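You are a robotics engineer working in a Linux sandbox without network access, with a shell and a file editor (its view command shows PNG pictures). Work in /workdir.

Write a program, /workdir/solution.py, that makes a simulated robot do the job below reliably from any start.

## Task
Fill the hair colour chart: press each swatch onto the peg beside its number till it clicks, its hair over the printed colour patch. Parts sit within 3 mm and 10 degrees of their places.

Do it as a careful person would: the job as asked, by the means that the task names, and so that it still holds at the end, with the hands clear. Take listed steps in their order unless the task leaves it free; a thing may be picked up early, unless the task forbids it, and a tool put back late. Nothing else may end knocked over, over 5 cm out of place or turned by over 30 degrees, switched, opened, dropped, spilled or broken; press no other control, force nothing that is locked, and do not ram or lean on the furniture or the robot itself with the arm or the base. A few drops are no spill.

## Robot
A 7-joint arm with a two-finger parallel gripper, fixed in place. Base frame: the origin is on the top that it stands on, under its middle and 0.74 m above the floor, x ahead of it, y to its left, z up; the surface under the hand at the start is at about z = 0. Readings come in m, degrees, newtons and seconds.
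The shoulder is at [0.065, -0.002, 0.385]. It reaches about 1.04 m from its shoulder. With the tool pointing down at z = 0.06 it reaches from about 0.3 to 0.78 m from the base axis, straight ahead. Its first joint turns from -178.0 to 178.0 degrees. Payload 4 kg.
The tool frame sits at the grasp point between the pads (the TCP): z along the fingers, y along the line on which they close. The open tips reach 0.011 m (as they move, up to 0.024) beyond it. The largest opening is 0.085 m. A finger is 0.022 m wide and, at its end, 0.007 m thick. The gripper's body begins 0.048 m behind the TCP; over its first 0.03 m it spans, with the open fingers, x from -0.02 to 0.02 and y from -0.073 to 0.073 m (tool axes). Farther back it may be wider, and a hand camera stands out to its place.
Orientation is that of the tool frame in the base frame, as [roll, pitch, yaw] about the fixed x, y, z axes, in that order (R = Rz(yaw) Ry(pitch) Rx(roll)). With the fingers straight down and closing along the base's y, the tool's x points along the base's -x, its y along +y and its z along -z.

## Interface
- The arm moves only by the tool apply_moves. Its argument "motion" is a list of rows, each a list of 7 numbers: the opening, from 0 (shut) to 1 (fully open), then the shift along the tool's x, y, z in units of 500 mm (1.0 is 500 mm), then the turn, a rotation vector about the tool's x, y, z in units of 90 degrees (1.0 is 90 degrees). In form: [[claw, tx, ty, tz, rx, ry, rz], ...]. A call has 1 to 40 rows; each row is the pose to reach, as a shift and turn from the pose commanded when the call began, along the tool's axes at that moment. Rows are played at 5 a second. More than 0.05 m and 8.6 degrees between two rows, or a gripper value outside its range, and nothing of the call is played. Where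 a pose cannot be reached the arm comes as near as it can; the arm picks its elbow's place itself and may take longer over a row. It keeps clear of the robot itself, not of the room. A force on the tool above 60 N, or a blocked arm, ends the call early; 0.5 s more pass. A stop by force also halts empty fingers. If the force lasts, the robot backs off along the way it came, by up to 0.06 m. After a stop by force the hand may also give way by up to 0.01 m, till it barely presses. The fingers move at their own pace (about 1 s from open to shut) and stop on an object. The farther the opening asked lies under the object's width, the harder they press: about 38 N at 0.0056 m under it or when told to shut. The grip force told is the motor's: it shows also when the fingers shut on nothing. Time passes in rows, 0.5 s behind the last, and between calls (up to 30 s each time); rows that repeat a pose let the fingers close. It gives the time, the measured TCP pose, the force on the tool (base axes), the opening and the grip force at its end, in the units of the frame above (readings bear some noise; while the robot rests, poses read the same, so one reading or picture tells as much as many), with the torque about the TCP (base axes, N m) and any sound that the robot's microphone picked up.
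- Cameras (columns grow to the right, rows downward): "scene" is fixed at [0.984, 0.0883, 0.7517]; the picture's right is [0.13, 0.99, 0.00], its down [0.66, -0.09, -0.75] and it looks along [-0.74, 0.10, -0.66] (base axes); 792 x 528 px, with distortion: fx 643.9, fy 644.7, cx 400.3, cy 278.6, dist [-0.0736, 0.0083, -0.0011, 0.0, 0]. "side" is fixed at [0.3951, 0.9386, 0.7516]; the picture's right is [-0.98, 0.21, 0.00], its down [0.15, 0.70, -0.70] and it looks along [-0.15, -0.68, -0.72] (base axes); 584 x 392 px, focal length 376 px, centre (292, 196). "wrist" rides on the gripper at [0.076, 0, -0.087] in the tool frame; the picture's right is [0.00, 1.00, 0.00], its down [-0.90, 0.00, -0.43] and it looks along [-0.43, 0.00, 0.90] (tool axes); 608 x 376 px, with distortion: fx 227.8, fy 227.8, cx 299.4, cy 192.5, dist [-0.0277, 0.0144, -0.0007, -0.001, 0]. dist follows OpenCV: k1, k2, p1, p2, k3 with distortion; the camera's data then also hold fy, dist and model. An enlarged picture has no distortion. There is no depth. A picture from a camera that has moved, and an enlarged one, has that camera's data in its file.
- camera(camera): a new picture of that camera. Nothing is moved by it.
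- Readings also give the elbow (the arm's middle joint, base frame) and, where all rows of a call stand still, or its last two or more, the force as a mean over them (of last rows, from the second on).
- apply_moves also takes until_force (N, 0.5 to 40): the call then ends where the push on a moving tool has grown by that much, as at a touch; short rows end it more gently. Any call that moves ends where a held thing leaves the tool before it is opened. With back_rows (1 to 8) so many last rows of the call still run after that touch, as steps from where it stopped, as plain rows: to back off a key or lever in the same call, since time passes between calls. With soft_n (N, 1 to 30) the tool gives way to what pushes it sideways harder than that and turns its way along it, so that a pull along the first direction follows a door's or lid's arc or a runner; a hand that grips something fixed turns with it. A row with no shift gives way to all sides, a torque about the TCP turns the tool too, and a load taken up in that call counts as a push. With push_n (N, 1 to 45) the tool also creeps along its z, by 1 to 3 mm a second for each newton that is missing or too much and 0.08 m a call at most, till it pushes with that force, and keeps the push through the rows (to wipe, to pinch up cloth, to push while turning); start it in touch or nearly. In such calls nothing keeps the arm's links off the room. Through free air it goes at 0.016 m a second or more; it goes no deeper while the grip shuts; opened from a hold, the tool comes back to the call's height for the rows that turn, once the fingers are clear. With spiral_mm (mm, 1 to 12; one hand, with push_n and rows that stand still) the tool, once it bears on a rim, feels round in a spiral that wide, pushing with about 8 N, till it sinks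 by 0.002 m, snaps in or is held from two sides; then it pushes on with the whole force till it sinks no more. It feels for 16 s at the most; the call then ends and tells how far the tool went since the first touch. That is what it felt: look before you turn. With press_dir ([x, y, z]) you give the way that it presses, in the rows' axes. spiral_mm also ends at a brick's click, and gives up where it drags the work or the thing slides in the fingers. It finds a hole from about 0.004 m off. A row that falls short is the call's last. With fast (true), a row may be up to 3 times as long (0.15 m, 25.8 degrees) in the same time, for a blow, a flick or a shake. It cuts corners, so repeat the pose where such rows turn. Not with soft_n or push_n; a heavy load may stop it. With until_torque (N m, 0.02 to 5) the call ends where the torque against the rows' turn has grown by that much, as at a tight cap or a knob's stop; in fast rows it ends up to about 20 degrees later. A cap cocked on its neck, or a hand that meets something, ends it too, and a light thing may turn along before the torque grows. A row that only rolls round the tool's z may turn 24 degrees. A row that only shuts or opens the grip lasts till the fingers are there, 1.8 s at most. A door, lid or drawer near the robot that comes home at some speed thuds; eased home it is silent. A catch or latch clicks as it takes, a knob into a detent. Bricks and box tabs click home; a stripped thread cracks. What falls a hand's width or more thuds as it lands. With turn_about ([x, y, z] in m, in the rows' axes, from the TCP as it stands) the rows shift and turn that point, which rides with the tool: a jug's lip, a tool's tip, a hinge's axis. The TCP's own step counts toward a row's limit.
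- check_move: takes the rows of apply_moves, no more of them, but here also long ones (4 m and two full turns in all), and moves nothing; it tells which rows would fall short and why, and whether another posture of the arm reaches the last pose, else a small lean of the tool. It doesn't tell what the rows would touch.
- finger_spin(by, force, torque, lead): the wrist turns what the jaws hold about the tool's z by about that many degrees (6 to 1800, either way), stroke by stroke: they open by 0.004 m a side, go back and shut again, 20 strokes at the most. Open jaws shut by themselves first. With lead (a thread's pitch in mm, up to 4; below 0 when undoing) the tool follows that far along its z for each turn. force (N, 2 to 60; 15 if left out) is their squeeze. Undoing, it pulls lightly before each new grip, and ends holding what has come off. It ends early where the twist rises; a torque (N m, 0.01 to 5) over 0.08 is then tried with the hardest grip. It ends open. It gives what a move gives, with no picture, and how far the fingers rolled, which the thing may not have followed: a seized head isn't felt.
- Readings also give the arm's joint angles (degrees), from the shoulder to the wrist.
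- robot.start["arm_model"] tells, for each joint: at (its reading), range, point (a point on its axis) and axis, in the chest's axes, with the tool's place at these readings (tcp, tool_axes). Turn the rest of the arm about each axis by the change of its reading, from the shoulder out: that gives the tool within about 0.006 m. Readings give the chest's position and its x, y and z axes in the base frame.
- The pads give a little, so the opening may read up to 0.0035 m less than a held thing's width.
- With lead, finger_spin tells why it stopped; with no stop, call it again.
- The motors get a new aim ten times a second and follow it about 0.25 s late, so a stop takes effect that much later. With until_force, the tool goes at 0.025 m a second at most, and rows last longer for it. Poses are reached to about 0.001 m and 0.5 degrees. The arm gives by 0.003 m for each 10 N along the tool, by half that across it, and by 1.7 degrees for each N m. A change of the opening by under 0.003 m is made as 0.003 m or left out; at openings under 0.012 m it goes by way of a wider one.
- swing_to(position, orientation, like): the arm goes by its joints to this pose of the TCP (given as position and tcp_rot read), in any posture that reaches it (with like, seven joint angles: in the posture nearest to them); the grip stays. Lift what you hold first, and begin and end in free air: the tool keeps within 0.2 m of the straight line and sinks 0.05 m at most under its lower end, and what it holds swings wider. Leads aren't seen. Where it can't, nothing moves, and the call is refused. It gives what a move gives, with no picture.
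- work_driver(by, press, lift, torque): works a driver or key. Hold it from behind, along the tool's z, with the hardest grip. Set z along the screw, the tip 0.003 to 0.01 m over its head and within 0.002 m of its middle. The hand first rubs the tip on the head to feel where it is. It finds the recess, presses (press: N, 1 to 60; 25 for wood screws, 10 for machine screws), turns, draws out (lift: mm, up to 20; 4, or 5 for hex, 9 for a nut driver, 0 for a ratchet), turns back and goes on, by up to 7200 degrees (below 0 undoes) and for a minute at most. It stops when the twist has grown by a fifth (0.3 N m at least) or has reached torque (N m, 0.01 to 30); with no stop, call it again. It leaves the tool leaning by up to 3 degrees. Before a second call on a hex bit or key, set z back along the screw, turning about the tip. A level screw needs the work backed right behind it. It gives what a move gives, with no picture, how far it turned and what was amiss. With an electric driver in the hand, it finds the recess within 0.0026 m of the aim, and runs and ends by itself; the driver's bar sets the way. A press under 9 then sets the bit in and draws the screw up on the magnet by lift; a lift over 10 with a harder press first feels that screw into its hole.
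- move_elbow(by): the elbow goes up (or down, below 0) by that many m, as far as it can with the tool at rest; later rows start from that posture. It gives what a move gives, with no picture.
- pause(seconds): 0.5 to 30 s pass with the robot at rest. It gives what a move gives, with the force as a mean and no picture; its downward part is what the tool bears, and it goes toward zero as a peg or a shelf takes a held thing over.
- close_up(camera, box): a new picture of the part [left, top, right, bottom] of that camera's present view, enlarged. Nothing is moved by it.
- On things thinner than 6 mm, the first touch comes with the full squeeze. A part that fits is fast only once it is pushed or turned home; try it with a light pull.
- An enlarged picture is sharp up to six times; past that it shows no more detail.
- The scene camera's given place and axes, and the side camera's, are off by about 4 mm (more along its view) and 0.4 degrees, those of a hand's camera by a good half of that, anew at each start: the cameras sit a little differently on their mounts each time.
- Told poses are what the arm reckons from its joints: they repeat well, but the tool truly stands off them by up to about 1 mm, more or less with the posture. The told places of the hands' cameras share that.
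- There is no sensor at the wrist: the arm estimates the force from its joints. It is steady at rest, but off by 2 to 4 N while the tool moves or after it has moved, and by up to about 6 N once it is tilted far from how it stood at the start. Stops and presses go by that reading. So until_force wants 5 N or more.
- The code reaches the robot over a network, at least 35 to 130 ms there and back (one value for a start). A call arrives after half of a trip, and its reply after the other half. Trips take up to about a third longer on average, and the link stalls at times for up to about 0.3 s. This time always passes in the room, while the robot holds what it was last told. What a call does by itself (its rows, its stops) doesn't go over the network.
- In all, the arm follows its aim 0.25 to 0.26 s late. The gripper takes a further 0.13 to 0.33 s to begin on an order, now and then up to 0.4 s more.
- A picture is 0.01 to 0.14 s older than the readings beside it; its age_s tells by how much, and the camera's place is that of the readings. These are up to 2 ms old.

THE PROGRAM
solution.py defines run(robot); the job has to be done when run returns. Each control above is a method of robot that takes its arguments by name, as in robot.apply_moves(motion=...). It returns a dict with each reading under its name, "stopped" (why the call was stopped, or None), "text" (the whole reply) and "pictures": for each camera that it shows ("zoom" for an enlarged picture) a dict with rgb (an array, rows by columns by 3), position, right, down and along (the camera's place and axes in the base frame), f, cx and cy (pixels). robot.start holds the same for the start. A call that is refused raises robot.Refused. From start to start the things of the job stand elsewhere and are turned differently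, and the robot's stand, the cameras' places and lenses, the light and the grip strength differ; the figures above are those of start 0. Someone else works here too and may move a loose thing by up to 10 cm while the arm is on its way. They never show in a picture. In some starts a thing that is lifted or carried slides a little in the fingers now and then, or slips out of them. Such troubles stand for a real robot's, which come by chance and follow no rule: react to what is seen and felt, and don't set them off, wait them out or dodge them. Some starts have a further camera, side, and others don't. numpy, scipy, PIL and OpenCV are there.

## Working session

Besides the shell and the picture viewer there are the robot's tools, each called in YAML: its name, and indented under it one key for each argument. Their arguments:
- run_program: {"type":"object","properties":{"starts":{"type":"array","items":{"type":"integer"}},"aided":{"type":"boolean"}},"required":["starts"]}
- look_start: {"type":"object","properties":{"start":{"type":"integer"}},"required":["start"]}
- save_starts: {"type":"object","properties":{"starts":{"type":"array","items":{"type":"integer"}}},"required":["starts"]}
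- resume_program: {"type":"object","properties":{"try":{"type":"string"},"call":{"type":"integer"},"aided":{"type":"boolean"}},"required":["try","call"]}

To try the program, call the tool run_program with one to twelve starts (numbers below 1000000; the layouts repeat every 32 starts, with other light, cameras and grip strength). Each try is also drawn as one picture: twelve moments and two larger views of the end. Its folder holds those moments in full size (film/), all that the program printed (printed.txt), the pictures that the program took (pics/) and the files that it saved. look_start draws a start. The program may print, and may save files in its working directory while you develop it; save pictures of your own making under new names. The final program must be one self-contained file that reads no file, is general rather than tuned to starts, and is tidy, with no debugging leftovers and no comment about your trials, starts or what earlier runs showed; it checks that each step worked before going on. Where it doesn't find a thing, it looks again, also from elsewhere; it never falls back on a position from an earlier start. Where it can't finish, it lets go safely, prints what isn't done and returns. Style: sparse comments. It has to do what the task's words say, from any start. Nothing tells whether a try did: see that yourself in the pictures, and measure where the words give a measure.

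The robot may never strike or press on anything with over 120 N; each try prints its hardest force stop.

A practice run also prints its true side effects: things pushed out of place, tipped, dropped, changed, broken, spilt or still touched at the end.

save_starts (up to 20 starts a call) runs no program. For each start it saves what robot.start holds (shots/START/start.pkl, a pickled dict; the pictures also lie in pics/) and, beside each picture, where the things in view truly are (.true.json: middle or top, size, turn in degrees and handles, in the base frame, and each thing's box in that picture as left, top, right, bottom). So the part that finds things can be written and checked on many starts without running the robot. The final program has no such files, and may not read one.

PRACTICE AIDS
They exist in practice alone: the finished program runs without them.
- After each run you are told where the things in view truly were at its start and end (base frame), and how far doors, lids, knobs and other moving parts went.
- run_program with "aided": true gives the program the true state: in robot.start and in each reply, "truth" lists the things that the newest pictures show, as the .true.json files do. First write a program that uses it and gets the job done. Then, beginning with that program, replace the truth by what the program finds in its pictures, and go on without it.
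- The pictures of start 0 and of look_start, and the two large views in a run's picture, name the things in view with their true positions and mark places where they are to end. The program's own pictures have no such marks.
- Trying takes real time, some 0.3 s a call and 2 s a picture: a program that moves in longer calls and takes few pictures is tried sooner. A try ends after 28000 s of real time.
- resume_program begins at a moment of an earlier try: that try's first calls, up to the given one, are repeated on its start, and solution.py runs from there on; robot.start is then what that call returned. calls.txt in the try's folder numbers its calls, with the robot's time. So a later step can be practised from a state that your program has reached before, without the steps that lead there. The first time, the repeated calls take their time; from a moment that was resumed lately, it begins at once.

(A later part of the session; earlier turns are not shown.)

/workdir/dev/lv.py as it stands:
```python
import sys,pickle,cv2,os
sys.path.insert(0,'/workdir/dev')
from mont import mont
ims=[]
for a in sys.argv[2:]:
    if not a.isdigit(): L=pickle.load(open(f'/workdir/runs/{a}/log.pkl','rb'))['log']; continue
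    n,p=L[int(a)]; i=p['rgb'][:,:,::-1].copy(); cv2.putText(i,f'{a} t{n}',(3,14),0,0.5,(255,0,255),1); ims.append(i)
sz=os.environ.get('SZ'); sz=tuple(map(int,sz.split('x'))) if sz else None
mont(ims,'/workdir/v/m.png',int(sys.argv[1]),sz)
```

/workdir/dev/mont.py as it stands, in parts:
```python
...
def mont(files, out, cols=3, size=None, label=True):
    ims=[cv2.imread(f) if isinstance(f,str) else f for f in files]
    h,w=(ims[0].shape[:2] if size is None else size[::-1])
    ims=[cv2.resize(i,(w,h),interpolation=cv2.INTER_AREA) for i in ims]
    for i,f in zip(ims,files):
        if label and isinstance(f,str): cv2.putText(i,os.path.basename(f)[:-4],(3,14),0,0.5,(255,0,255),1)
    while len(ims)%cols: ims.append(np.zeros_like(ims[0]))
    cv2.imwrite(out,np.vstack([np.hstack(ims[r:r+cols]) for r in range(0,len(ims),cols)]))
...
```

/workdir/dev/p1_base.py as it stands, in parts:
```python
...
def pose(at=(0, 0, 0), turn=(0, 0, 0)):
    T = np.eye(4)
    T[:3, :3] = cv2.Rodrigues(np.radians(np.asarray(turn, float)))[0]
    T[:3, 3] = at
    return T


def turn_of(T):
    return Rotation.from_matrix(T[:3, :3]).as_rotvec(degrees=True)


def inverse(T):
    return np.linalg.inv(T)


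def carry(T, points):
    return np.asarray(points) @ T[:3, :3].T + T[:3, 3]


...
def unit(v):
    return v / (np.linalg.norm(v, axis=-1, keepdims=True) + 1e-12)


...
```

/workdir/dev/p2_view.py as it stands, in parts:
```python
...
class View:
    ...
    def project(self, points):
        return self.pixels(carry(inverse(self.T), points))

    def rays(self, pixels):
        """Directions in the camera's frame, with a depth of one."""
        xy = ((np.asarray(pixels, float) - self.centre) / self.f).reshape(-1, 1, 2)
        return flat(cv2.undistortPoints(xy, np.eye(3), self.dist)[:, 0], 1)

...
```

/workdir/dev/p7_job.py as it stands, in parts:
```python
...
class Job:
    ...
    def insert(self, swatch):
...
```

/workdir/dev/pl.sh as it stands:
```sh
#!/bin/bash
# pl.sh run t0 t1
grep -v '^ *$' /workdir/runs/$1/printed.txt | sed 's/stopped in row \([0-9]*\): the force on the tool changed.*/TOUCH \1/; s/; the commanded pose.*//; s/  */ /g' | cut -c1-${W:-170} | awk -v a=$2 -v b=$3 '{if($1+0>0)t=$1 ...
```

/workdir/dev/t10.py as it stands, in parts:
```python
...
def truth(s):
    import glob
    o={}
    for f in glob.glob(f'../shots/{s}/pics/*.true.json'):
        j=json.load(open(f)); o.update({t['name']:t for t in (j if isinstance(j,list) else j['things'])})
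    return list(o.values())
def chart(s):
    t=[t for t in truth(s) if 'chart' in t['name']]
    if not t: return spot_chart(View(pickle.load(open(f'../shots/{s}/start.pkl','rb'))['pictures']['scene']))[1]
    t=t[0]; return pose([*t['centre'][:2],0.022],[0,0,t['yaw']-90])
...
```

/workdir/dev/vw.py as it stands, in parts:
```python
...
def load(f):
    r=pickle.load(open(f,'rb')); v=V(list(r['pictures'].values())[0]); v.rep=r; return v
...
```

```bash
cd /workdir; cat dev/t10.py | head -40; cat dev/t11.py; cat dev/mont.py
```

```text
exec(''.join(open(f).read() for f in ('p1_base.py','p2_view.py','p4_chart.py','p5_label.py','p6_room.py')))
import pickle,time,sys,json
from mont import mont
np.set_printoptions(suppress=True,linewidth=160,precision=3)
def truth(s):
    import glob
    o={}
    for f in glob.glob(f'../shots/{s}/pics/*.true.json'):
        j=json.load(open(f)); o.update({t['name']:t for t in (j if isinstance(j,list) else j['things'])})
    return list(o.values())
def chart(s):
    t=[t for t in truth(s) if 'chart' in t['name']]
    if not t: return spot_chart(View(pickle.load(open(f'../shots/{s}/start.pkl','rb'))['pictures']['scene']))[1]
    t=t[0]; return pose([*t['centre'][:2],0.022],[0,0,t['yaw']-90])
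def show(v,C):
    m,t=ground_masks(v,C); im=v.rgb.copy(); im[m]=im[m]*0.3+(0,0,170); im[t]=im[t]*0.3+(170,0,0)
    return im[...,::-1].astype(np.uint8)
if __name__=='__main__':
  ims=[]
  if sys.argv[1]=='s':
    for s in sys.argv[2:]:
        st=pickle.load(open(f'../shots/{s}/start.pkl','rb')); ims.append(show(View(st['pictures']['scene']),chart(s)))
  else:
    for s in (4,8,19,23):
        ims+=[show(View(p),chart(s)) for n,p in pickle.load(open(f'../runs/006_start{s}/log.pkl','rb'))['log'] if n=='wide']
  mont(ims,'../v/m.png',4,(396,256))
from t10 import *
ims=[]
for s in (4,8,19,23):
    L=pickle.load(open(f'../runs/006_start{s}/log.pkl','rb'))
    st=pickle.load(open(f'../shots/{s}/start.pkl','rb'))
    vs=[View(p) for n,p in L['log'] if n=='chart']
    M,C,h=calibrate(vs,spot_chart(vs[0])[1])
    t=time.process_time()
    tb=Table(C); hints=[]
    for k,p in st['pictures'].items():
        if k!='wrist': tb.carve(View(p),C)
    for n,p in L['log']:
        if n=='wide': v=View(p,M); hints+=tb.carve(v,C); tb.trace_mat(v)
    print(time.process_time()-t,len(hints))
    t=time.process_time(); r=tb.relief(carry(C,block((-95,-160,-1),(95,160,0),2.5)),False); print(time.process_time()-t, len(tb.free_spots(r)))
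    im=cv2.applyColorMap((np.sqrt(np.clip(r,0,1)/0.18)*255).astype(np.uint8),cv2.COLORMAP_JET)
    for h in hints: i,j=tb.index(h); cv2.circle(im,(int(j),int(i)),2,(255,255,255),-1)
    for t in L['truth']: i,j=tb.index(np.array(t['centre'])); cv2.circle(im,(int(j),int(i)),8,(0,0,0),1)
    ims.append(im)
mont(ims,'../v/m.png',2,None)
import sys, cv2, numpy as np, os
def mont(files, out, cols=3, size=None, label=True):
    ims=[cv2.imread(f) if isinstance(f,str) else f for f in files]
    h,w=(ims[0].shape[:2] if size is None else size[::-1])
    ims=[cv2.resize(i,(w,h),interpolation=cv2.INTER_AREA) for i in ims]
    for i,f in zip(ims,files):
        if label and isinstance(f,str): cv2.putText(i,os.path.basename(f)[:-4],(3,14),0,0.5,(255,0,255),1)
    while len(ims)%cols: ims.append(np.zeros_like(ims[0]))
    cv2.imwrite(out,np.vstack([np.hstack(ims[r:r+cols]) for r in range(0,len(ims),cols)]))
if __name__=='__main__':
    sz=os.environ.get('SZ'); sz=tuple(map(int,sz.split('x'))) if sz else None
    mont(sys.argv[3:],sys.argv[1],int(sys.argv[2]),sz)
```

```bash
cd /workdir; cat > dev/rl.py <<'E'
import sys,pickle,cv2,numpy as np
sys.path.insert(0,'/workdir/dev')
from mont import mont
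ims=[]
for a in sys.argv[2:]:
    L=pickle.load(open(f'/workdir/runs/{a}/log.pkl','rb')); r=L['relief']
    im=cv2.applyColorMap((np.sqrt(np.clip(r,0,0.18)/0.18)*255).astype(np.uint8),cv2.COLORMAP_JET)
    b=(np.linalg.inv(L['site'])@[0,0,0,1])[:2]; i,j=((b+[.45,.72])/.002).astype(int); cv2.circle(im,(int(j),int(i)),5,(255,255,255),-1)
    cv2.putText(im,a,(3,14),0,0.5,(255,255,255),1); ims.append(im)
mont(ims,'/workdir/v/m.png',int(sys.argv[1]),None)
E
python3 dev/rl.py 2 011_start46 011_start49 011_start52 011_start34; cp v/m.png v/r.png; SZ=608x376 python3 dev/lv.py 2 011_start46 9 11 13 12
```

```text
(no output)
```

View /workdir/v/r.png

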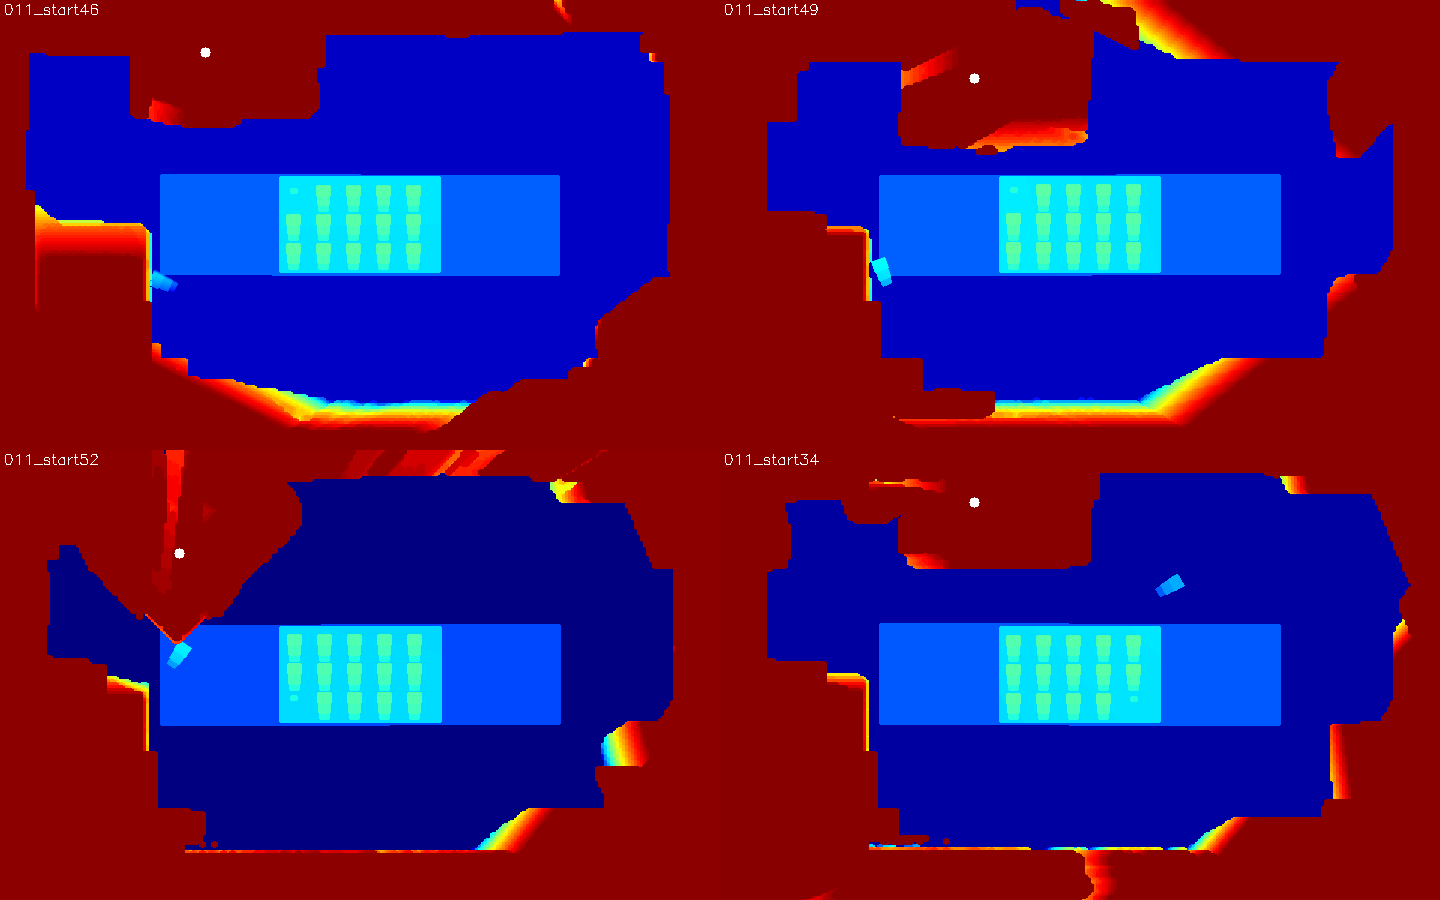

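View /workdir/v/m.png

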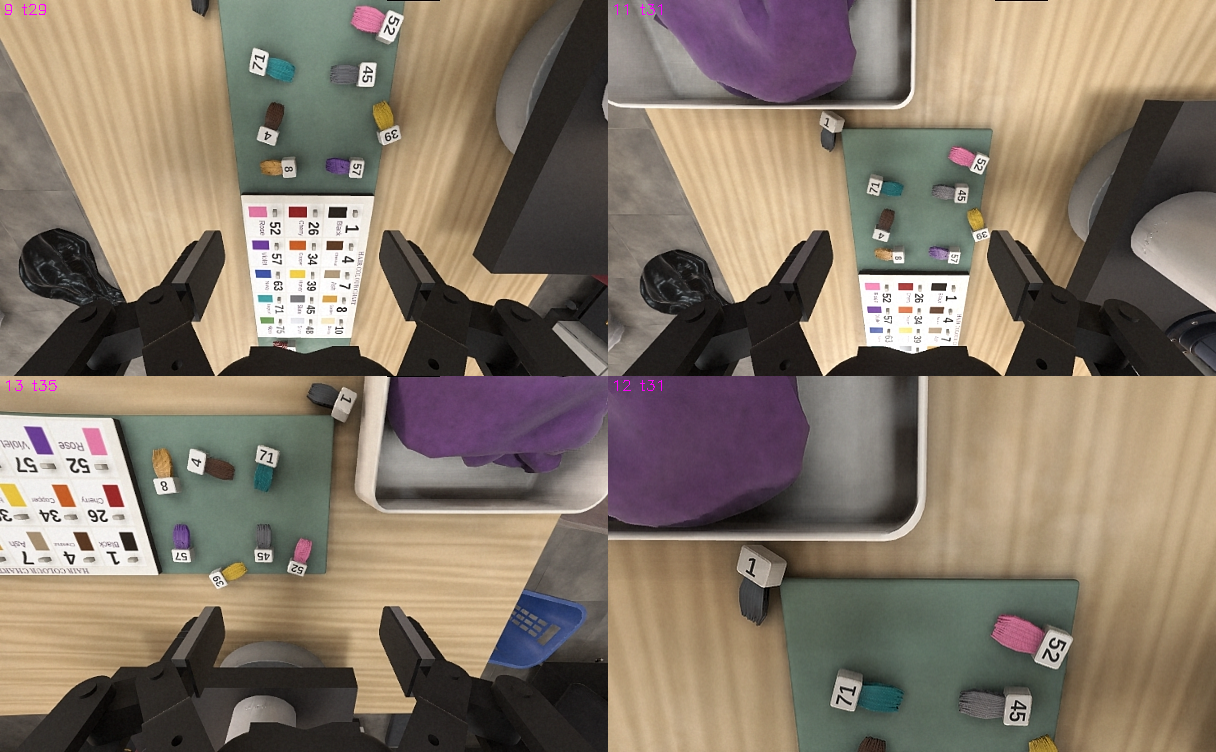

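```bash
cd /workdir/dev; cat > t12.py <<'E'
from t10 import *
print({t['name'] for s in range(32) for t in truth(s)})
for s in range(32):
    C=chart(s); o=[]
    for t in truth(s):
        if 'swatch' in t['name']:
            T=pose(t['centre'],[0,0,t['yaw']-90])@pose([-.0155,0,0]); L=inverse(C)@T
            if L[1,3]<-0.355 or np.hypot(*T[:2,3])<0.24: o.append(f"{t['name'][:7]} ({L[0,3]*1000:.0f},{L[1,3]*1000:.0f}) {turn_of(L)[2]:.0f} r{np.hypot(*T[:2,3]):.2f}")
    print(s,o)
E
python3 t12.py; cd ..; ls runs/011_start52/pics | head -5; SZ=608x376 python3 dev/lv.py 2 011_start52 9 11 13 011_start49 9 11 13
```

```text
{'black hair swatch', 'slate hair swatch', 'ash hair swatch', 'silver hair swatch', 'rose hair swatch', 'hair colour chart', 'golden hair swatch', 'honey hair swatch', 'moss hair swatch', 'staff t-shirt', 'navy hair swatch', 'lagoon hair swatch', 'blonde hair swatch', 'copper hair swatch', 'chestnut hair swatch', 'violet hair swatch', 'cherry hair swatch'}
0 ['rose ha (-54,-396) 123 r0.32']
1 ['black h (32,-382) 68 r0.38', 'honey h (-114,-254) 14 r0.24', 'rose ha (-64,-368) 8 r0.29']
2 ['black h (26,-368) 3 r0.40', 'rose ha (-80,-390) -26 r0.32']
3 ['black h (77,-365) -163 r0.43', 'rose ha (-115,-370) -57 r0.24']
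4 ['black h (89,-380) -129 r0.37', 'honey h (-64,-256) 5 r0.19', 'slate h (-35,-322) 89 r0.24', 'rose ha (-112,-353) -63 r0.20', 'violet  (-64,-200) -2 r0.18']
5 ['black h (26,-368) 3 r0.38', 'rose ha (-48,-411) -171 r0.31']
6 ['rose ha (-42,-384) 151 r0.31']
7 ['black h (33,-392) 102 r0.38', 'rose ha (-32,-380) 96 r0.31']
8 ['black h (26,-368) 3 r0.34', 'slate h (-64,-312) -1 r0.24', 'rose ha (-25,-406) 93 r0.31', 'violet  (-64,-200) -2 r0.24']
9 ['black h (0,-370) 148 r0.36', 'honey h (-120,-263) 46 r0.22', 'rose ha (-105,-361) -102 r0.26']
10 ['black h (98,-363) -180 r0.45', 'rose ha (-64,-368) 8 r0.29']
11 ['black h (71,-369) -124 r0.42', 'rose ha (-105,-399) 114 r0.26']
12 ['black h (87,-398) 151 r0.44', 'rose ha (-75,-400) 39 r0.28']
13 ['black h (26,-368) 3 r0.38', 'rose ha (-38,-374) -119 r0.31']
14 ['black h (108,-411) 63 r0.46', 'rose ha (-83,-359) -19 r0.27']
15 ['black h (26,-368) 3 r0.39', 'rose ha (-112,-375) -5 r0.26']
16 ['black h (102,-387) 34 r0.43', 'honey h (-119,-287) 75 r0.19', 'rose ha (-84,-393) 99 r0.28', 'violet  (-64,-200) -2 r0.23', 'lagoon  (25,-356) -53 r0.35']
17 ['black h (80,-398) 20 r0.42', 'honey h (-61,-254) 5 r0.24', 'rose ha (-61,-366) 8 r0.28', 'violet  (-61,-198) -2 r0.23']
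18 ['black h (26,-368) 3 r0.40', 'rose ha (-59,-405) 85 r0.35']
19 ['black h (26,-368) 3 r0.39', 'rose ha (-73,-412) 114 r0.31']
20 ['black h (25,-368) 3 r0.27', 'honey h (-36,-271) 134 r0.23', 'slate h (-65,-312) -1 r0.19', 'rose ha (-54,-352) -40 r0.19']
21 ['black h (79,-356) -177 r0.43', 'honey h (-114,-248) -59 r0.24', 'rose ha (-99,-409) -166 r0.27']
22 ['black h (53,-385) -29 r0.41', 'rose ha (-39,-370) 40 r0.31']
23 ['black h (45,-400) 70 r0.39', 'slate h (-80,-312) -10 r0.24', 'rose ha (-20,-419) 105 r0.35']
24 ['black h (71,-390) 21 r0.42', 'rose ha (-42,-361) -138 r0.31']
25 ['black h (24,-399) 72 r0.38', 'rose ha (-93,-358) -23 r0.26']
26 ['black h (80,-366) -126 r0.43', 'rose ha (-78,-393) 79 r0.28']
27 ['black h (64,-360) 144 r0.41', 'rose ha (-71,-401) 9 r0.29']
28 ['black h (47,-399) 54 r0.40', 'rose ha (-18,-363) -107 r0.33']
29 ['black h (65,-365) -133 r0.42', 'rose ha (-67,-366) 8 r0.29']
30 ['black h (26,-368) 3 r0.39']
31 ['black h (36,-415) 59 r0.41', 'rose ha (-107,-422) 172 r0.29']
000_scene.json
000_scene.png
000_side.json
000_side.png
000_wrist.json
```

View /workdir/v/m.png

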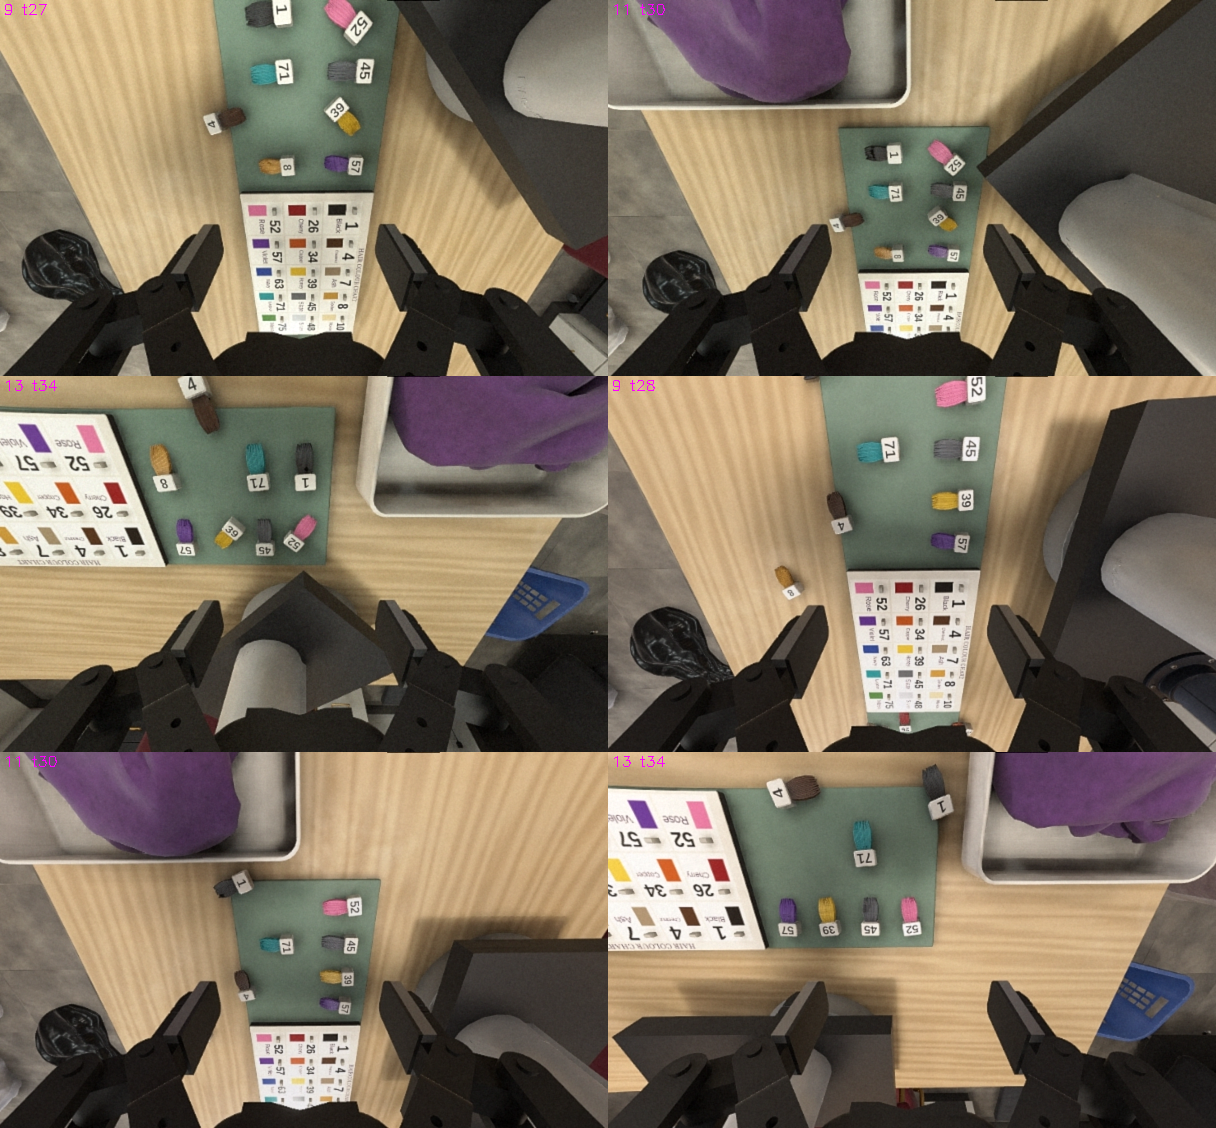

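```bash
cd /workdir; python3 - <<'E'
import cv2,numpy as np
a=cv2.imread('runs/011_start52/pics/000_scene.png'); b=cv2.imread('runs/011_start49/pics/000_scene.png')
cv2.imwrite('v/m.png',np.hstack([a,b]))
E
W=220 dev/pl.sh 011_start52 0 2000 | grep -n -A14 'fit_swatch 52' | head -70
```

```text
193: 323.5 fit_swatch 52
194- 323.5 elbow [ 9. 50. -18. 102. 27. 32. 90.] [0.495, 0.1643, 0.0826] 324.6
195- 324.6 pick 52
196-#67 #68  335.2 observe -> h0.05 52 [ 139.5 -131.1 7.9] tilt6.8 yaw-79.0
197-#69 #70  339.1 observe -> h0.05 52 [ 138.7 -132. 8.2] tilt3.2 yaw-79.4
198-Swatch 52: the hand has no room round it
199- 339.1 recover 
200: 339.1 fit_swatch 52
201- 339.1 elbow [-35. 34. 24. 133. -20. 42. -29.] [0.179, -0.1368, 0.1542] 340.7
202- 340.7 pick 52
203-#71 #72  342.3 observe -> h0.05 52 [ 138.7 -131.8 7.9] tilt3.2 yaw-79.4
204- 342.3 face -> FAILED (array([ 0.1, -0.1, 0. ]), np.float64(172.64204698263865), 0.22) {}
205-Swatch 52: the hand has no room round it
206- 342.3 recover 
207- 342.3 fit_swatch 57
208- 342.3 elbow [-37. 35. 20. 131. -19. 42. -52.] [0.1926, -0.1426, 0.1486] 343.8
209- 343.8 pick 57
210-#73  346.9 observe -> h0.055 57 [240.6 -13.9 7.9] tilt3.3 yaw-47.4
211-#74  346.9 observe -> h0.022 57 [240.7 -14. 8. ] tilt3.4 yaw-47.3
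212- 346.9 take 57 (1, 16, 180, 0) cost 14 hold [ 1.4 0. 27.4] joints [-29. 44. -8. 136. -9. 19. -17.]
213- 352.1 grip -> 0.024 F[-0.1, 1.3, 0.4]
214- 352.1 insert 57
--
282: 446.3 fit_swatch 52
283- 446.3 pick 52
284-#93 #94  450.6 observe -> h0.05 52 [ 138.4 -131.6 7.8] tilt3.4 yaw-79.3
285-#95 #96  457.4 observe -> h0.05 52 [ 139.1 -131.8 7.7] tilt3.2 yaw-79.3
286-Swatch 52: the hand has no room round it
287- 457.4 recover 
288: 457.4 fit_swatch 52
289- 457.4 pick 52
290-#97 #98  459.4 observe -> h0.05 52 [ 139.6 -131.8 7.9] tilt2.4 yaw-79.2
291-#99 #100  467.3 observe -> h0.05 52 [ 139. -132.1 8.4] tilt2.9 yaw-79.6
292-Swatch 52: the hand has no room round it
293- 467.3 recover 
294: 467.3 fit_swatch 52
295- 467.3 elbow [-34. 32. 22. 136. -24. 33. -90.] [0.2012, -0.1521, 0.1436] 469.6
296- 469.6 pick 52
297-#101 #102  470.6 observe -> h0.05 52 [ 139.1 -132.2 8.4] tilt2.6 yaw-79.5
298-#103 #104  475.2 observe -> h0.05 52 [ 138.8 -131.6 8. ] tilt3.4 yaw-79.3
299-Swatch 52: the hand has no room round it
300- 475.2 recover 
301: 475.2 fit_swatch 52
302- 475.2 pick 52
303-#105 #106  477.1 observe -> h0.05 52 [ 138.5 -131.6 8.1] tilt3.4 yaw-79.3
304-#107 #108  483.7 observe -> h0.05 52 [ 139.3 -131.2 7.7] tilt4.1 yaw-79.3
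305-Swatch 52: the hand has no room round it
306- 483.7 recover 
307- 483.7 inspect 
308- 483.7 check_chart 
309-#109  488.3 track -> True [428.7 81.3 21.1] tilt0.1 yaw-45.3 legible 14
310-#110  489.9 track -> True [429. 81.3 21.1] tilt0.1 yaw-45.3 legible 9
311-#111  491.4 track -> True [428.8 81.6 21.1] tilt0.1 yaw-45.3 legible 11
312-Not done: swatches 52
313-SUMMARY t 491.4 snaps 14 peak 48 left ['52'] ['52@339: the hand has no room round it', '52@342: the hand has no room round it', '52@457: the hand has no room round it', '52@467: the hand has no room round it', '52@475: t
```

View /workdir/v/m.png

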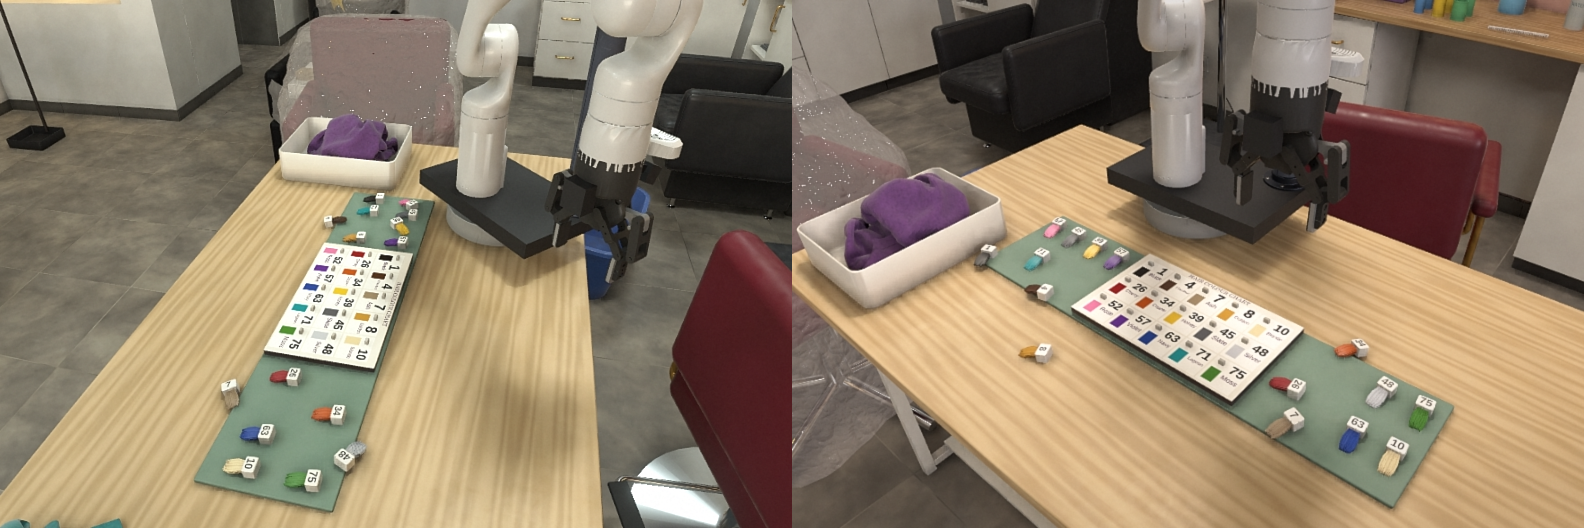

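```bash
cd /workdir/dev; cat > t13.py <<'E'
from t10 import *
def load(r): return pickle.load(open(f'../runs/{r}/log.pkl','rb'))
def tri(L,obs):
    A=np.zeros((3,3)); b=np.zeros(3)
    for i,px in obs:
        v=View(L['log'][i][1]); d=unit(v.rays([px])[0]@v.T[:3,:3].T); M=np.eye(3)-np.outer(d,d); A+=M; b+=M@v.T[:3,3]
    p=np.linalg.solve(A,b); return p,[np.round(View(L['log'][i][1]).project(p)-px,1) for i,px in obs]
if __name__=='__main__':
    L=load('011_start52')
    print(tri(L,[(11,(371,175)),(13,(303,197))]))
    p,e=tri(L,[(11,(299,102)),(13,(376,136))]); print(carry(inverse(L['site']),p),p,e)
    for i in (9,11,13): print(carry(inverse(L['site']),L['log'][i][1]['position']))
E
python3 t13.py; cd ..; SZ=608x376 python3 dev/lv.py 2 011_start52 67 69 95 99
```

```text
(array([ 0.124, -0.13 ,  0.082]), [array([-2.1, -2.1]), array([-1.6,  2.1])])
[ 0.011 -0.436  0.061] [ 0.126 -0.234  0.082] [array([-1.5, -1.5]), array([-1.5,  1.4])]
[ 0.01  -0.3    0.287]
[ 0.009 -0.451  0.287]
[ 0.089 -0.367  0.279]
```

View /workdir/v/m.png

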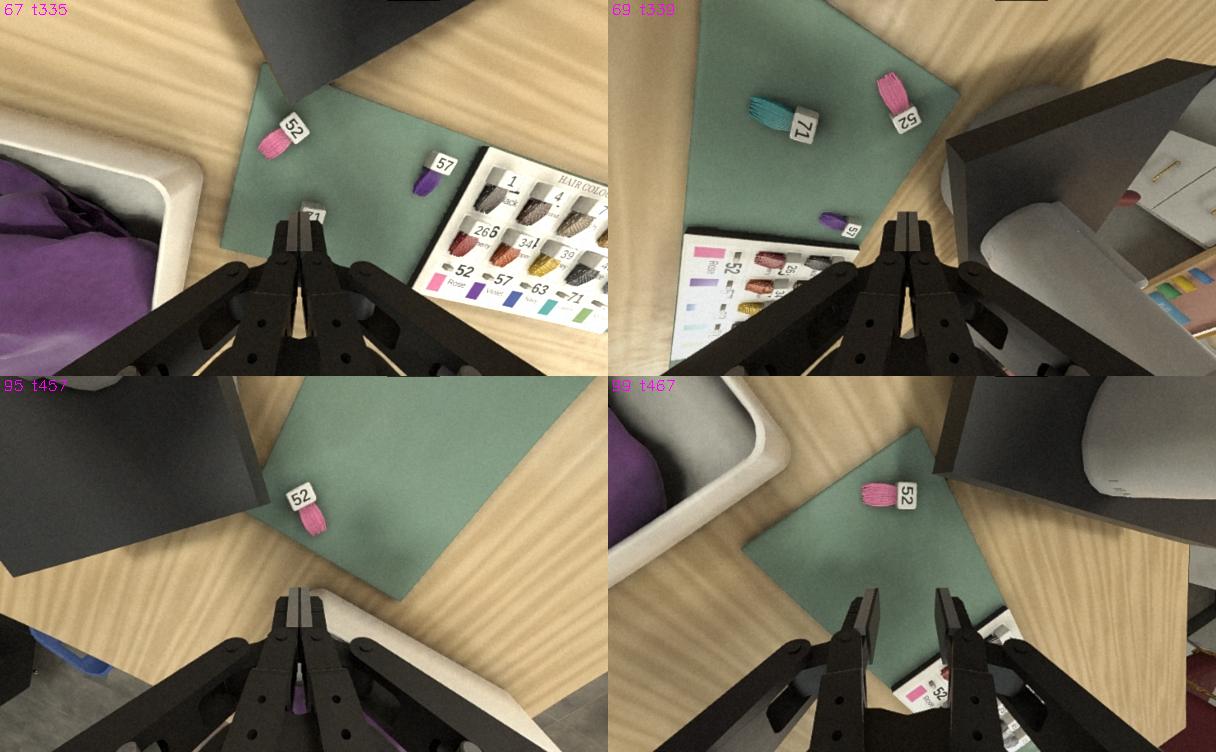

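```bash
cd /workdir; W=300 dev/pl.sh 011_start34 505 560 | head -50; echo ....; W=300 dev/pl.sh 011_start34 360 385
```

```text
 508.7 feel -> [392.6 258.2 63. ] F[-0.9, 0.3, 2.3] TOUCH 7
 508.7 move [392.7 258.1 62.1] [-5.6, -2.5, 26.3] 0.0 heard: snap
 511.7 fit_swatch 75
 511.7 elbow [ 27. 45. -15. 112. -156. -26. 120.] [0.3925, 0.2575, 0.0909] 512.9
 512.9 pick 75
#107  516.2 observe -> h0.055 75 [237.2 552.3 5.9] tilt22.2 yaw-104.9
#108  516.2 observe -> h0.022 75 [237.5 551.7 4.8] tilt22.2 yaw-104.9
 516.2 take 75 (1, 0, 0, 0) cost 12 hold [ 0. 0. 31.] joints [ 77. 59. -19. 82. -128. -52. 130.]
 521.9 grip -> 0.0241 F[0.7, 1.3, 1.9]
 521.9 insert 75
 521.9 CHECK would fall short: row 10, 11, 12, 13, 14, 15, 16, 17, 18, 19, 20 (row 10: joint 7 at its end (1 is at the shoulder); short by 0.005 m and 2.0 degrees; another posture of the arm reaches the last pose)
 521.9 set_down 75
 521.9 CHECK would fall short: row 13, 14, 15, 16, 17, 18, 19, 20, 21, 22, 23 (row 13: joint 7 at its end (1 is at the shoulder); short by 0.009 m and 6.0 degrees; another posture of the arm reaches the last pose)
 521.9 CHECK would fall short: row 12, 13, 14, 15, 16, 17, 18, 19, 20, 21, 22, 23, 24, 25, 26, 27, 28, 29, 30 (row 12: joint 7 at its end (1 is at the shoulder); short by 0.003 m and 4.0 degrees; another posture of the arm reaches the last pose)
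 528.6 feel -> [159.6 403.4 31.1] F[-1.0, 0.3, 1.7] TOUCH 10
 529.8 grip -> 0.0329 F[-0.7, 0.4, 1.1]
 531.0 set_down 75 -> [159.7 403.5 0.1] tilt0.2 yaw-60.0
 531.0 elbow [ 55. 53. -31. 112. -125. -30. 174.] [0.1596, 0.4042, 0.0612] 532.3
 532.3 pick 75
#109  534.3 observe -> h0.055 75 [161.1 405. 0.8] tilt3.9 yaw-58.9
#110  534.3 observe -> h0.022 75 [161.2 404.9 0.3] tilt3.8 yaw-58.8
 534.3 take 75 (1, 0, 0, 0) cost 0 hold [ 0. 0. 27.] joints [ 51. 53. -38. 112. -123. -36. 173.]
 540.1 grip -> 0.0241 F[-1.6, 0.2, 0.4]
 540.1 insert 75
 540.1 CHECK would fall short: row 6, 7, 8, 9, 10, 11, 12, 13, 14 (row 6: joint 7 at its end (1 is at the shoulder); short by 0.015 m and 4.0 degrees; another posture of the arm reaches the last pose)
 540.1 set_down 75
 540.1 CHECK would fall short: row 7, 8, 9, 10, 11, 12, 13, 14, 15, 16, 17 (row 7: joint 7 at its end (1 is at the shoulder); short by 0.001 m and 3.0 degrees; another posture of the arm reaches the last pose)
 540.1 CHECK would fall short: row 7, 8, 9, 10, 11, 12, 13, 14, 15, 16, 17, 18, 19, 20, 21, 22, 23, 24 (row 7: joint 7 at its end (1 is at the shoulder); short by 0.0 m and 5.0 degrees; another posture of the arm reaches the last pose)
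 545.7 feel -> [159.3 403.5 27. ] F[-0.7, 0.6, 1.0] TOUCH 10
 546.9 grip -> 0.0329 F[-0.6, 0.6, 0.4]
 548.1 set_down 75 -> [159.3 403.4 0. ] tilt0.3 yaw-60.1
 548.1 elbow [ 56. 54. -31. 112. -125. -30. 175.] [0.1595, 0.4031, 0.057] 549.3
 549.3 pick 75
#111  551.4 observe -> h0.055 75 [159.4 403.7 0.8] tilt3.8 yaw-59.9
#112  551.4 observe -> h0.022 75 [159.5 403.5 0.2] tilt3.8 yaw-59.8
 551.4 take 75 (1, 0, 0, 0) cost 0 hold [ 0. 0. 27.] joints [ 51. 53. -38. 112. -124. -36. 174.]
 557.1 grip -> 0.0241 F[-0.4, 0.8, 2.2]
 557.1 insert 75
 557.1 CHECK would fall short: row 6, 7, 8, 9, 10, 11, 12, 13, 14 (row 6: joint 7 at its end (1 is at the shoulder); short by 0.01 m and 3.0 degrees; another posture of the arm reaches the last pose)
 557.1 set_down 75
 557.1 CHECK would fall short: row 8, 9, 10, 11, 12, 13, 14, 15, 16, 17 (row 8: joint 7 at its end (1 is at the shoulder); short by 0.0 m and 10.0 degrees; another posture of the arm reaches the last pose)
 557.1 CHECK would fall short: row 7, 8, 9, 10, 11, 12, 13, 14, 15, 16, 17, 18, 19, 20, 21, 22, 23, 24 (row 7: joint 7 at its end (1 is at the shoulder); short by 0.0 m and 4.0 degrees; another posture of the arm reaches the last pose)
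....
#81  360.7 observe -> h0.055 52 [ 233.4 -292.4 0.3] tilt0.3 yaw-0.5
#82  360.7 observe -> h0.022 52 [ 233.3 -292.3 0.2] tilt0.3 yaw-0.5
 360.7 take 52 (1, -8, 0, 0) cost 15 hold [-6.9 0. 28.2] joints [ -84. 44. -22. 132. -117. -8. 6.]
 366.3 grip -> 0.0241 F[-1.5, 0.6, 2.8]
 366.3 insert 52
Swatch 52: the arm fell short
 377.6 recover 
 378.4 grip -> 0.0241 F[0.1, 1.3, 0.2]
 378.4 set_down 52
```

```bash
cd /workdir; W=150 dev/pl.sh 011_start43 408 520 | head -70
```

```text
#84  408.9 track -> True [346.8 310.2 21.8] tilt0.1 yaw-0.3 legible 6
#85  408.9 measure_hold 57 -> [ 0. 0.2 26.9] z [-0.5 -0. ] y -0.5 w 0.0241
 410.7 settle -> [-0.4 0.1 -0.4] 0.4deg F[0.1, 0.5, 1.1] w 0.0241
 412.9 feel -> [393.2 237.4 50.3] F[0.1, -0.3, 1.8] TOUCH 8
 412.9 on_peg 57 -> True [-0.1 0.2 1.6] [ 0.1 -0.3 -0.4]
 414.1 grip -> 0.0329 F[0.1, 0.0, 1.7]
#86  415.3 observe -> h0.022 57 [393.3 237.5 23.5] tilt0.3 yaw-0.4
 415.3 on_peg 57 -> True [-0.2 0.5 1.7] [-0. 0.3 -0.1]
 415.3 press_home 57
 419.0 feel -> [394. 237.4 63.2] F[-0.7, -0.6, 3.1] TOUCH 6
 419.0 move [394. 237.4 62. ] [-5.2, -4.2, 28.2] 0.0 heard: snap
 422.0 fit_swatch 63
 422.0 pick 63
#87  425.4 observe -> h0.055 63 [371.7 622. 9.1] tilt4.1 yaw4.2
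#88  425.4 observe -> h0.022 63 [371.7 622.1 8.9] tilt4.0 yaw4.2
 425.4 take 63 (1, 0, 0, 0) cost 0 hold [ 0. 0. 27.] joints [ 58. 78. -18. 27. 13. 78. 119.]
 430.7 grip -> 0.0241 F[-1.0, 0.2, 2.0]
 430.7 insert 63
 430.7 move [406.6 377. 77.1] [0.0, -0.1, 1.4] 0.0 stopped in row 10: the held thing left the tool
Swatch 63: stopped in row 10: the held thing left the tool
 433.4 recover 
 434.2 grip -> 0.0 F[-0.9, -0.5, 0.4]
 434.2 fit_swatch 63
 434.2 search 63
#89  435.5 observe -> h0.07 
#90  444.3 observe -> h0.13 
 444.3 check_chart 
#91  448.6 track -> True [346.5 310.2 22. ] tilt0.1 yaw-0.2 legible 14
#92  448.6 observe -> h0.115 
 448.6 survey 
#93 #94  453.4 observe -> h0.115 
#95 #96  455.6 observe -> h0.115 75 [281.5 677.5 9.8] tilt6.5 yaw5.5
#97 #98  459.4 observe -> h0.115 75 [281.7 678.3 8.9] tilt3.3 yaw5.1
#99 #100  464.2 observe -> h0.115 71 [371.1 -2.8 8.8] tilt3.3 yaw4.4
#101 #102  466.5 observe -> h0.115 71 [371.1 -2.8 8.8] tilt3.3 yaw4.4
#103 #104  470.4 observe -> h0.115 71 [371.1 -2.8 8.8] tilt3.3 yaw4.4
#105  474.5 observe -> h0.06 
#106  477.3 observe -> h0.06 
#107  485.5 observe -> h0.05 
#108  495.0 observe -> h0.05 
#109  498.2 observe -> h0.05 
#110  500.9 observe -> h0.05 
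#111  504.4 observe -> h0.05 
#112  507.5 observe -> h0.05 
#113  518.7 observe -> h0.05 
```

```bash
cd /workdir; SZ=400x248 python3 dev/lv.py 4 011_start43 93 94 105 106 119 120 121 122 123 124 125 126; W=150 dev/pl.sh 011_start19 380 440 | head -30
```

```text
#91  382.4 observe -> h0.05 
#92  384.9 observe -> h0.05 
 384.9 face -> FAILED (array([ 0.2, -0. , 0. ]), np.float64(319.8748889780369), 0.32) {'side': -58}
 384.9 face -> FAILED (array([ 0.2, -0. , 0. ]), np.float64(259.8748889780369), 0.32) {'side': -58}
#93  389.6 observe -> h0.05 
#94  391.9 observe -> h0.05 
#95  394.7 observe -> h0.05 45 [304.8 -58.2 9. ] tilt3.3 yaw-45.9
#96  400.6 observe -> h0.05 39 [206.2 -13.9 5.4] tilt67.9 yaw10.7
 400.6 elbow [-97. 34. -18. 136. -57. 28. -19.] [0.2619, -0.2307, 0.1759] 402.0
 402.0 pick 39
#97  409.2 observe -> h0.055 
Swatch 39: it is no longer where it was
 409.2 recover 
 409.2 fit_swatch 1
 409.2 elbow [-22. 59. -10. 111. 6. 54. -1.] [0.2622, -0.0339, 0.0711] 410.9
 410.9 pick 1
#98  414.0 observe -> h0.055 1 [ 366.9 -108.9 5.4] tilt7.8 yaw2.7
#99  414.0 observe -> h0.022 1 [ 369.5 -107.8 8. ] tilt3.8 yaw3.7
 414.0 take 1 (1, 0, 180, -16) cost 37 hold [ 0. 0. 33.] joints [ 28. 46. 29. 135. 31. 5. -33.]
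 419.6 grip -> 0.0248 F[0.1, -1.6, 2.7]
 419.6 insert 1
#100  422.4 track -> True [344.1 260.8 21.9] tilt0.1 yaw0.3 legible 4
#101  422.4 measure_hold 1 -> [-0.5 5.7 31.4] z [ -1.2 -15.4] y -0.8 w 0.0248
#102  424.2 track -> True [343.7 260.8 21.8] tilt0.1 yaw0.3 legible 3
#103  424.2 measure_hold 1 -> [-0.4 5.8 31.6] z [ -1. -15.5] y -0.8 w 0.0248
 425.9 settle -> [ 0.1 0.2 -0.5] 0.2deg F[0.7, -1.6, 0.2] w 0.0248
 428.3 feel -> [275.2 133.1 55.5] F[1.6, -1.0, 1.6] TOUCH 9
 428.3 on_peg 1 -> True [ 0.3 -0.2 2.2] [-0.1 -0.1 -0.1]
 429.5 grip -> 0.0344 F[1.0, -1.4, 1.3]
#104  430.7 observe -> h0.022 1 [275.4 127.6 24.1] tilt0.9 yaw0.5
```

View /workdir/v/m.png

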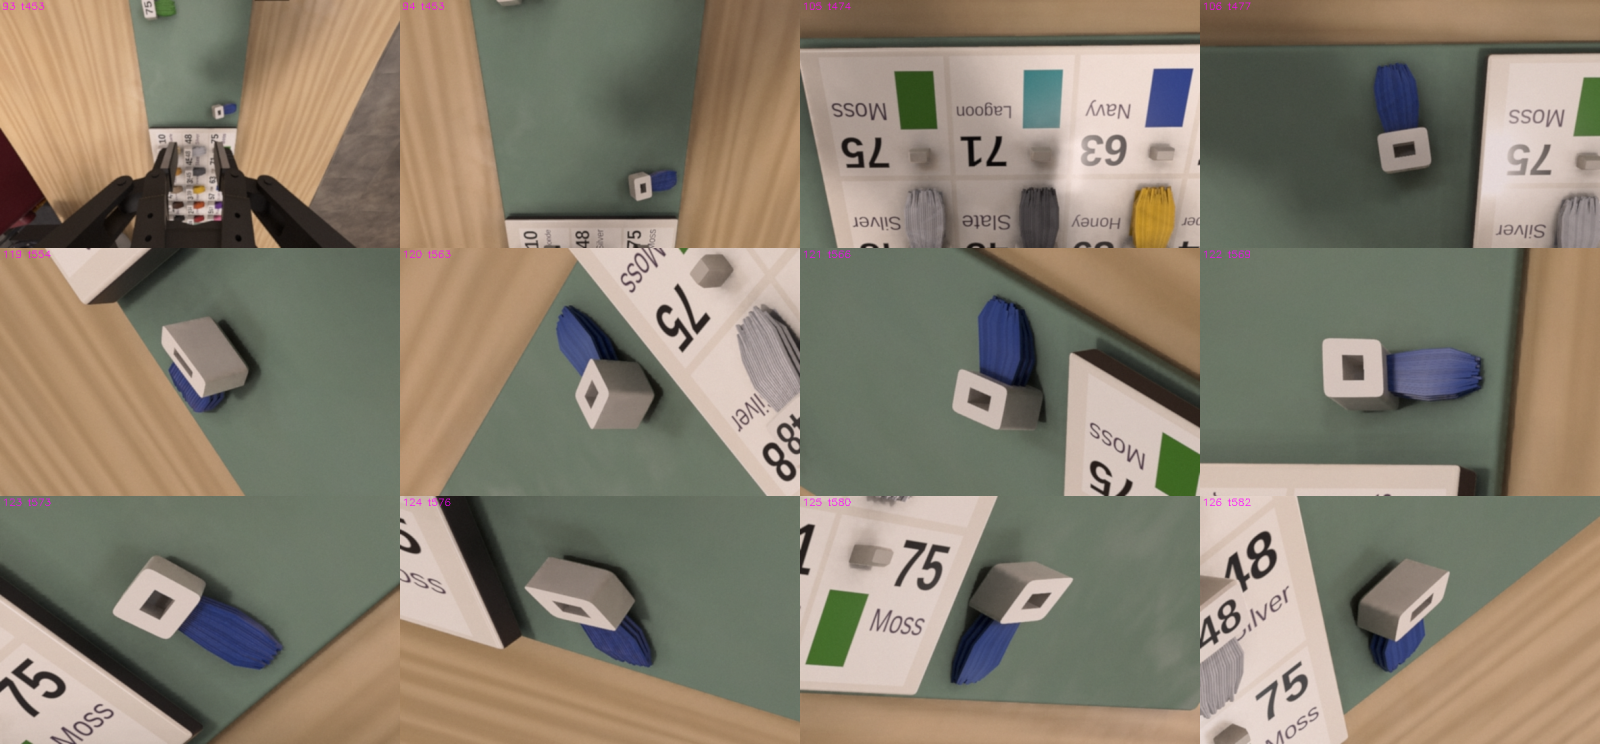

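```bash
cd /workdir; W=150 dev/pl.sh 011_start19 440 2000 | grep -B3 'Swatch 39' | head -24;  SZ=486x302 python3 dev/lv.py 3 011_start19 12 96 97;  W=200 dev/pl.sh 011_start4 88 140 | grep -v -e track -e on_peg
```

```text
#209  912.6 observe -> h0.05 39 [205.4 -11.9 6.6] tilt73.3 yaw36.8
 912.6 pick 39
#210  916.3 observe -> h0.055 
Swatch 39: it is no longer where it was
--
#230  970.9 observe -> h0.05 39 [205.1 -13.8 7.7] tilt74.1 yaw39.3
 970.9 pick 39
#231  974.6 observe -> h0.055 
Swatch 39: it is no longer where it was
--
1094.8 elbow [ -72. 39. 14. 132. -29. 28. -106.] [0.1154, -0.2355, 0.1055] 1096.7
1096.7 pick 39
#261 1102.7 observe -> h0.055 
Swatch 39: it is no longer where it was
--
1156.2 elbow [-97. 43. -15. 130. 8. 24. 58.] [0.1116, -0.2353, 0.0925] 1158.7
1158.7 pick 39
#282 1162.1 observe -> h0.055 
Swatch 39: it is no longer where it was
 92.0 feel -> [468.1 -53.4 29.3] F[0.3, -0.7, 1.7] TOUCH 10
 93.0 grip -> 0.0328 F[0.5, -0.6, 1.1]
 94.2 set_down 1 -> [468.1 -53.3 2.3] tilt0.2 yaw0.0
 94.2 pick 1
#27  96.9 observe -> h0.055 1 [463.3 -54.7 -1.5] tilt5.6 yaw-0.6
#28  96.9 observe -> h0.022 1 [468.3 -53.1 1.8] tilt3.3 yaw-0.1
 96.9 take 1 (1, 24, 180, -16) cost 59 hold [ 6.9 0. 33.4] joints [ 3. 60. -4. 81. 18. 66. -14.]
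 102.7 grip -> 0.0 F[3.3, 1.5, 8.1]
 104.5 grip -> 0.038 F[2.3, 0.0, -0.5]
Swatch 1: the jaws missed it
 105.7 recover 
 105.7 fit_swatch 1
 105.7 pick 1
#29  108.2 observe -> h0.055 1 [462.5 -62.5 -0.6] tilt2.5 yaw2.5
#30  108.2 observe -> h0.022 1 [465.2 -62.1 2.3] tilt1.0 yaw2.5
#31  111.9 observe -> h0.055 1 [463. -62.5 -0.1] tilt1.1 yaw2.6
#32  111.9 observe -> h0.022 1 [465.4 -61.8 1.7] tilt0.5 yaw2.6
 111.9 take 1 (1, 32, 180, -16) cost 63 hold [10.4 0. 32.2] joints [-4. 58. -7. 84. 17. 62. -8.]
 117.4 grip -> 0.0 F[2.3, 1.7, 5.5]
 119.4 grip -> 0.038 F[1.3, 0.7, -0.7]
Swatch 1: the jaws missed it
 120.6 recover 
 120.6 fit_swatch 4
 120.6 pick 4
#33  124.0 observe -> h0.055 4 8 71 39
#34  124.0 observe -> h0.022 4 [348.7 -33.1 8. ] tilt18.3 yaw59.2
 124.0 take 4 (1, 16, 180, 0) cost 22 hold [ 6.3 0. 30.1] joints [ -5. 56. -19. 100. 29. 60. 28.]
 130.4 grip -> 0.0241 F[0.7, 0.1, 0.0]
 130.4 insert 4
#36  133.8 measure_hold 4 -> [ 6.4 0. 29.7] z [-16. 0.1] y -0.2 w 0.0241
 135.5 settle -> [ 0. -0.4 0.2] 0.2deg F[0.9, -0.6, 0.5] w 0.0241
 138.2 feel -> [182.8 136.1 54.7] F[0.0, -0.6, 0.8] TOUCH 10
 139.4 grip -> 0.0331 F[-0.3, -1.0, 0.1]
```

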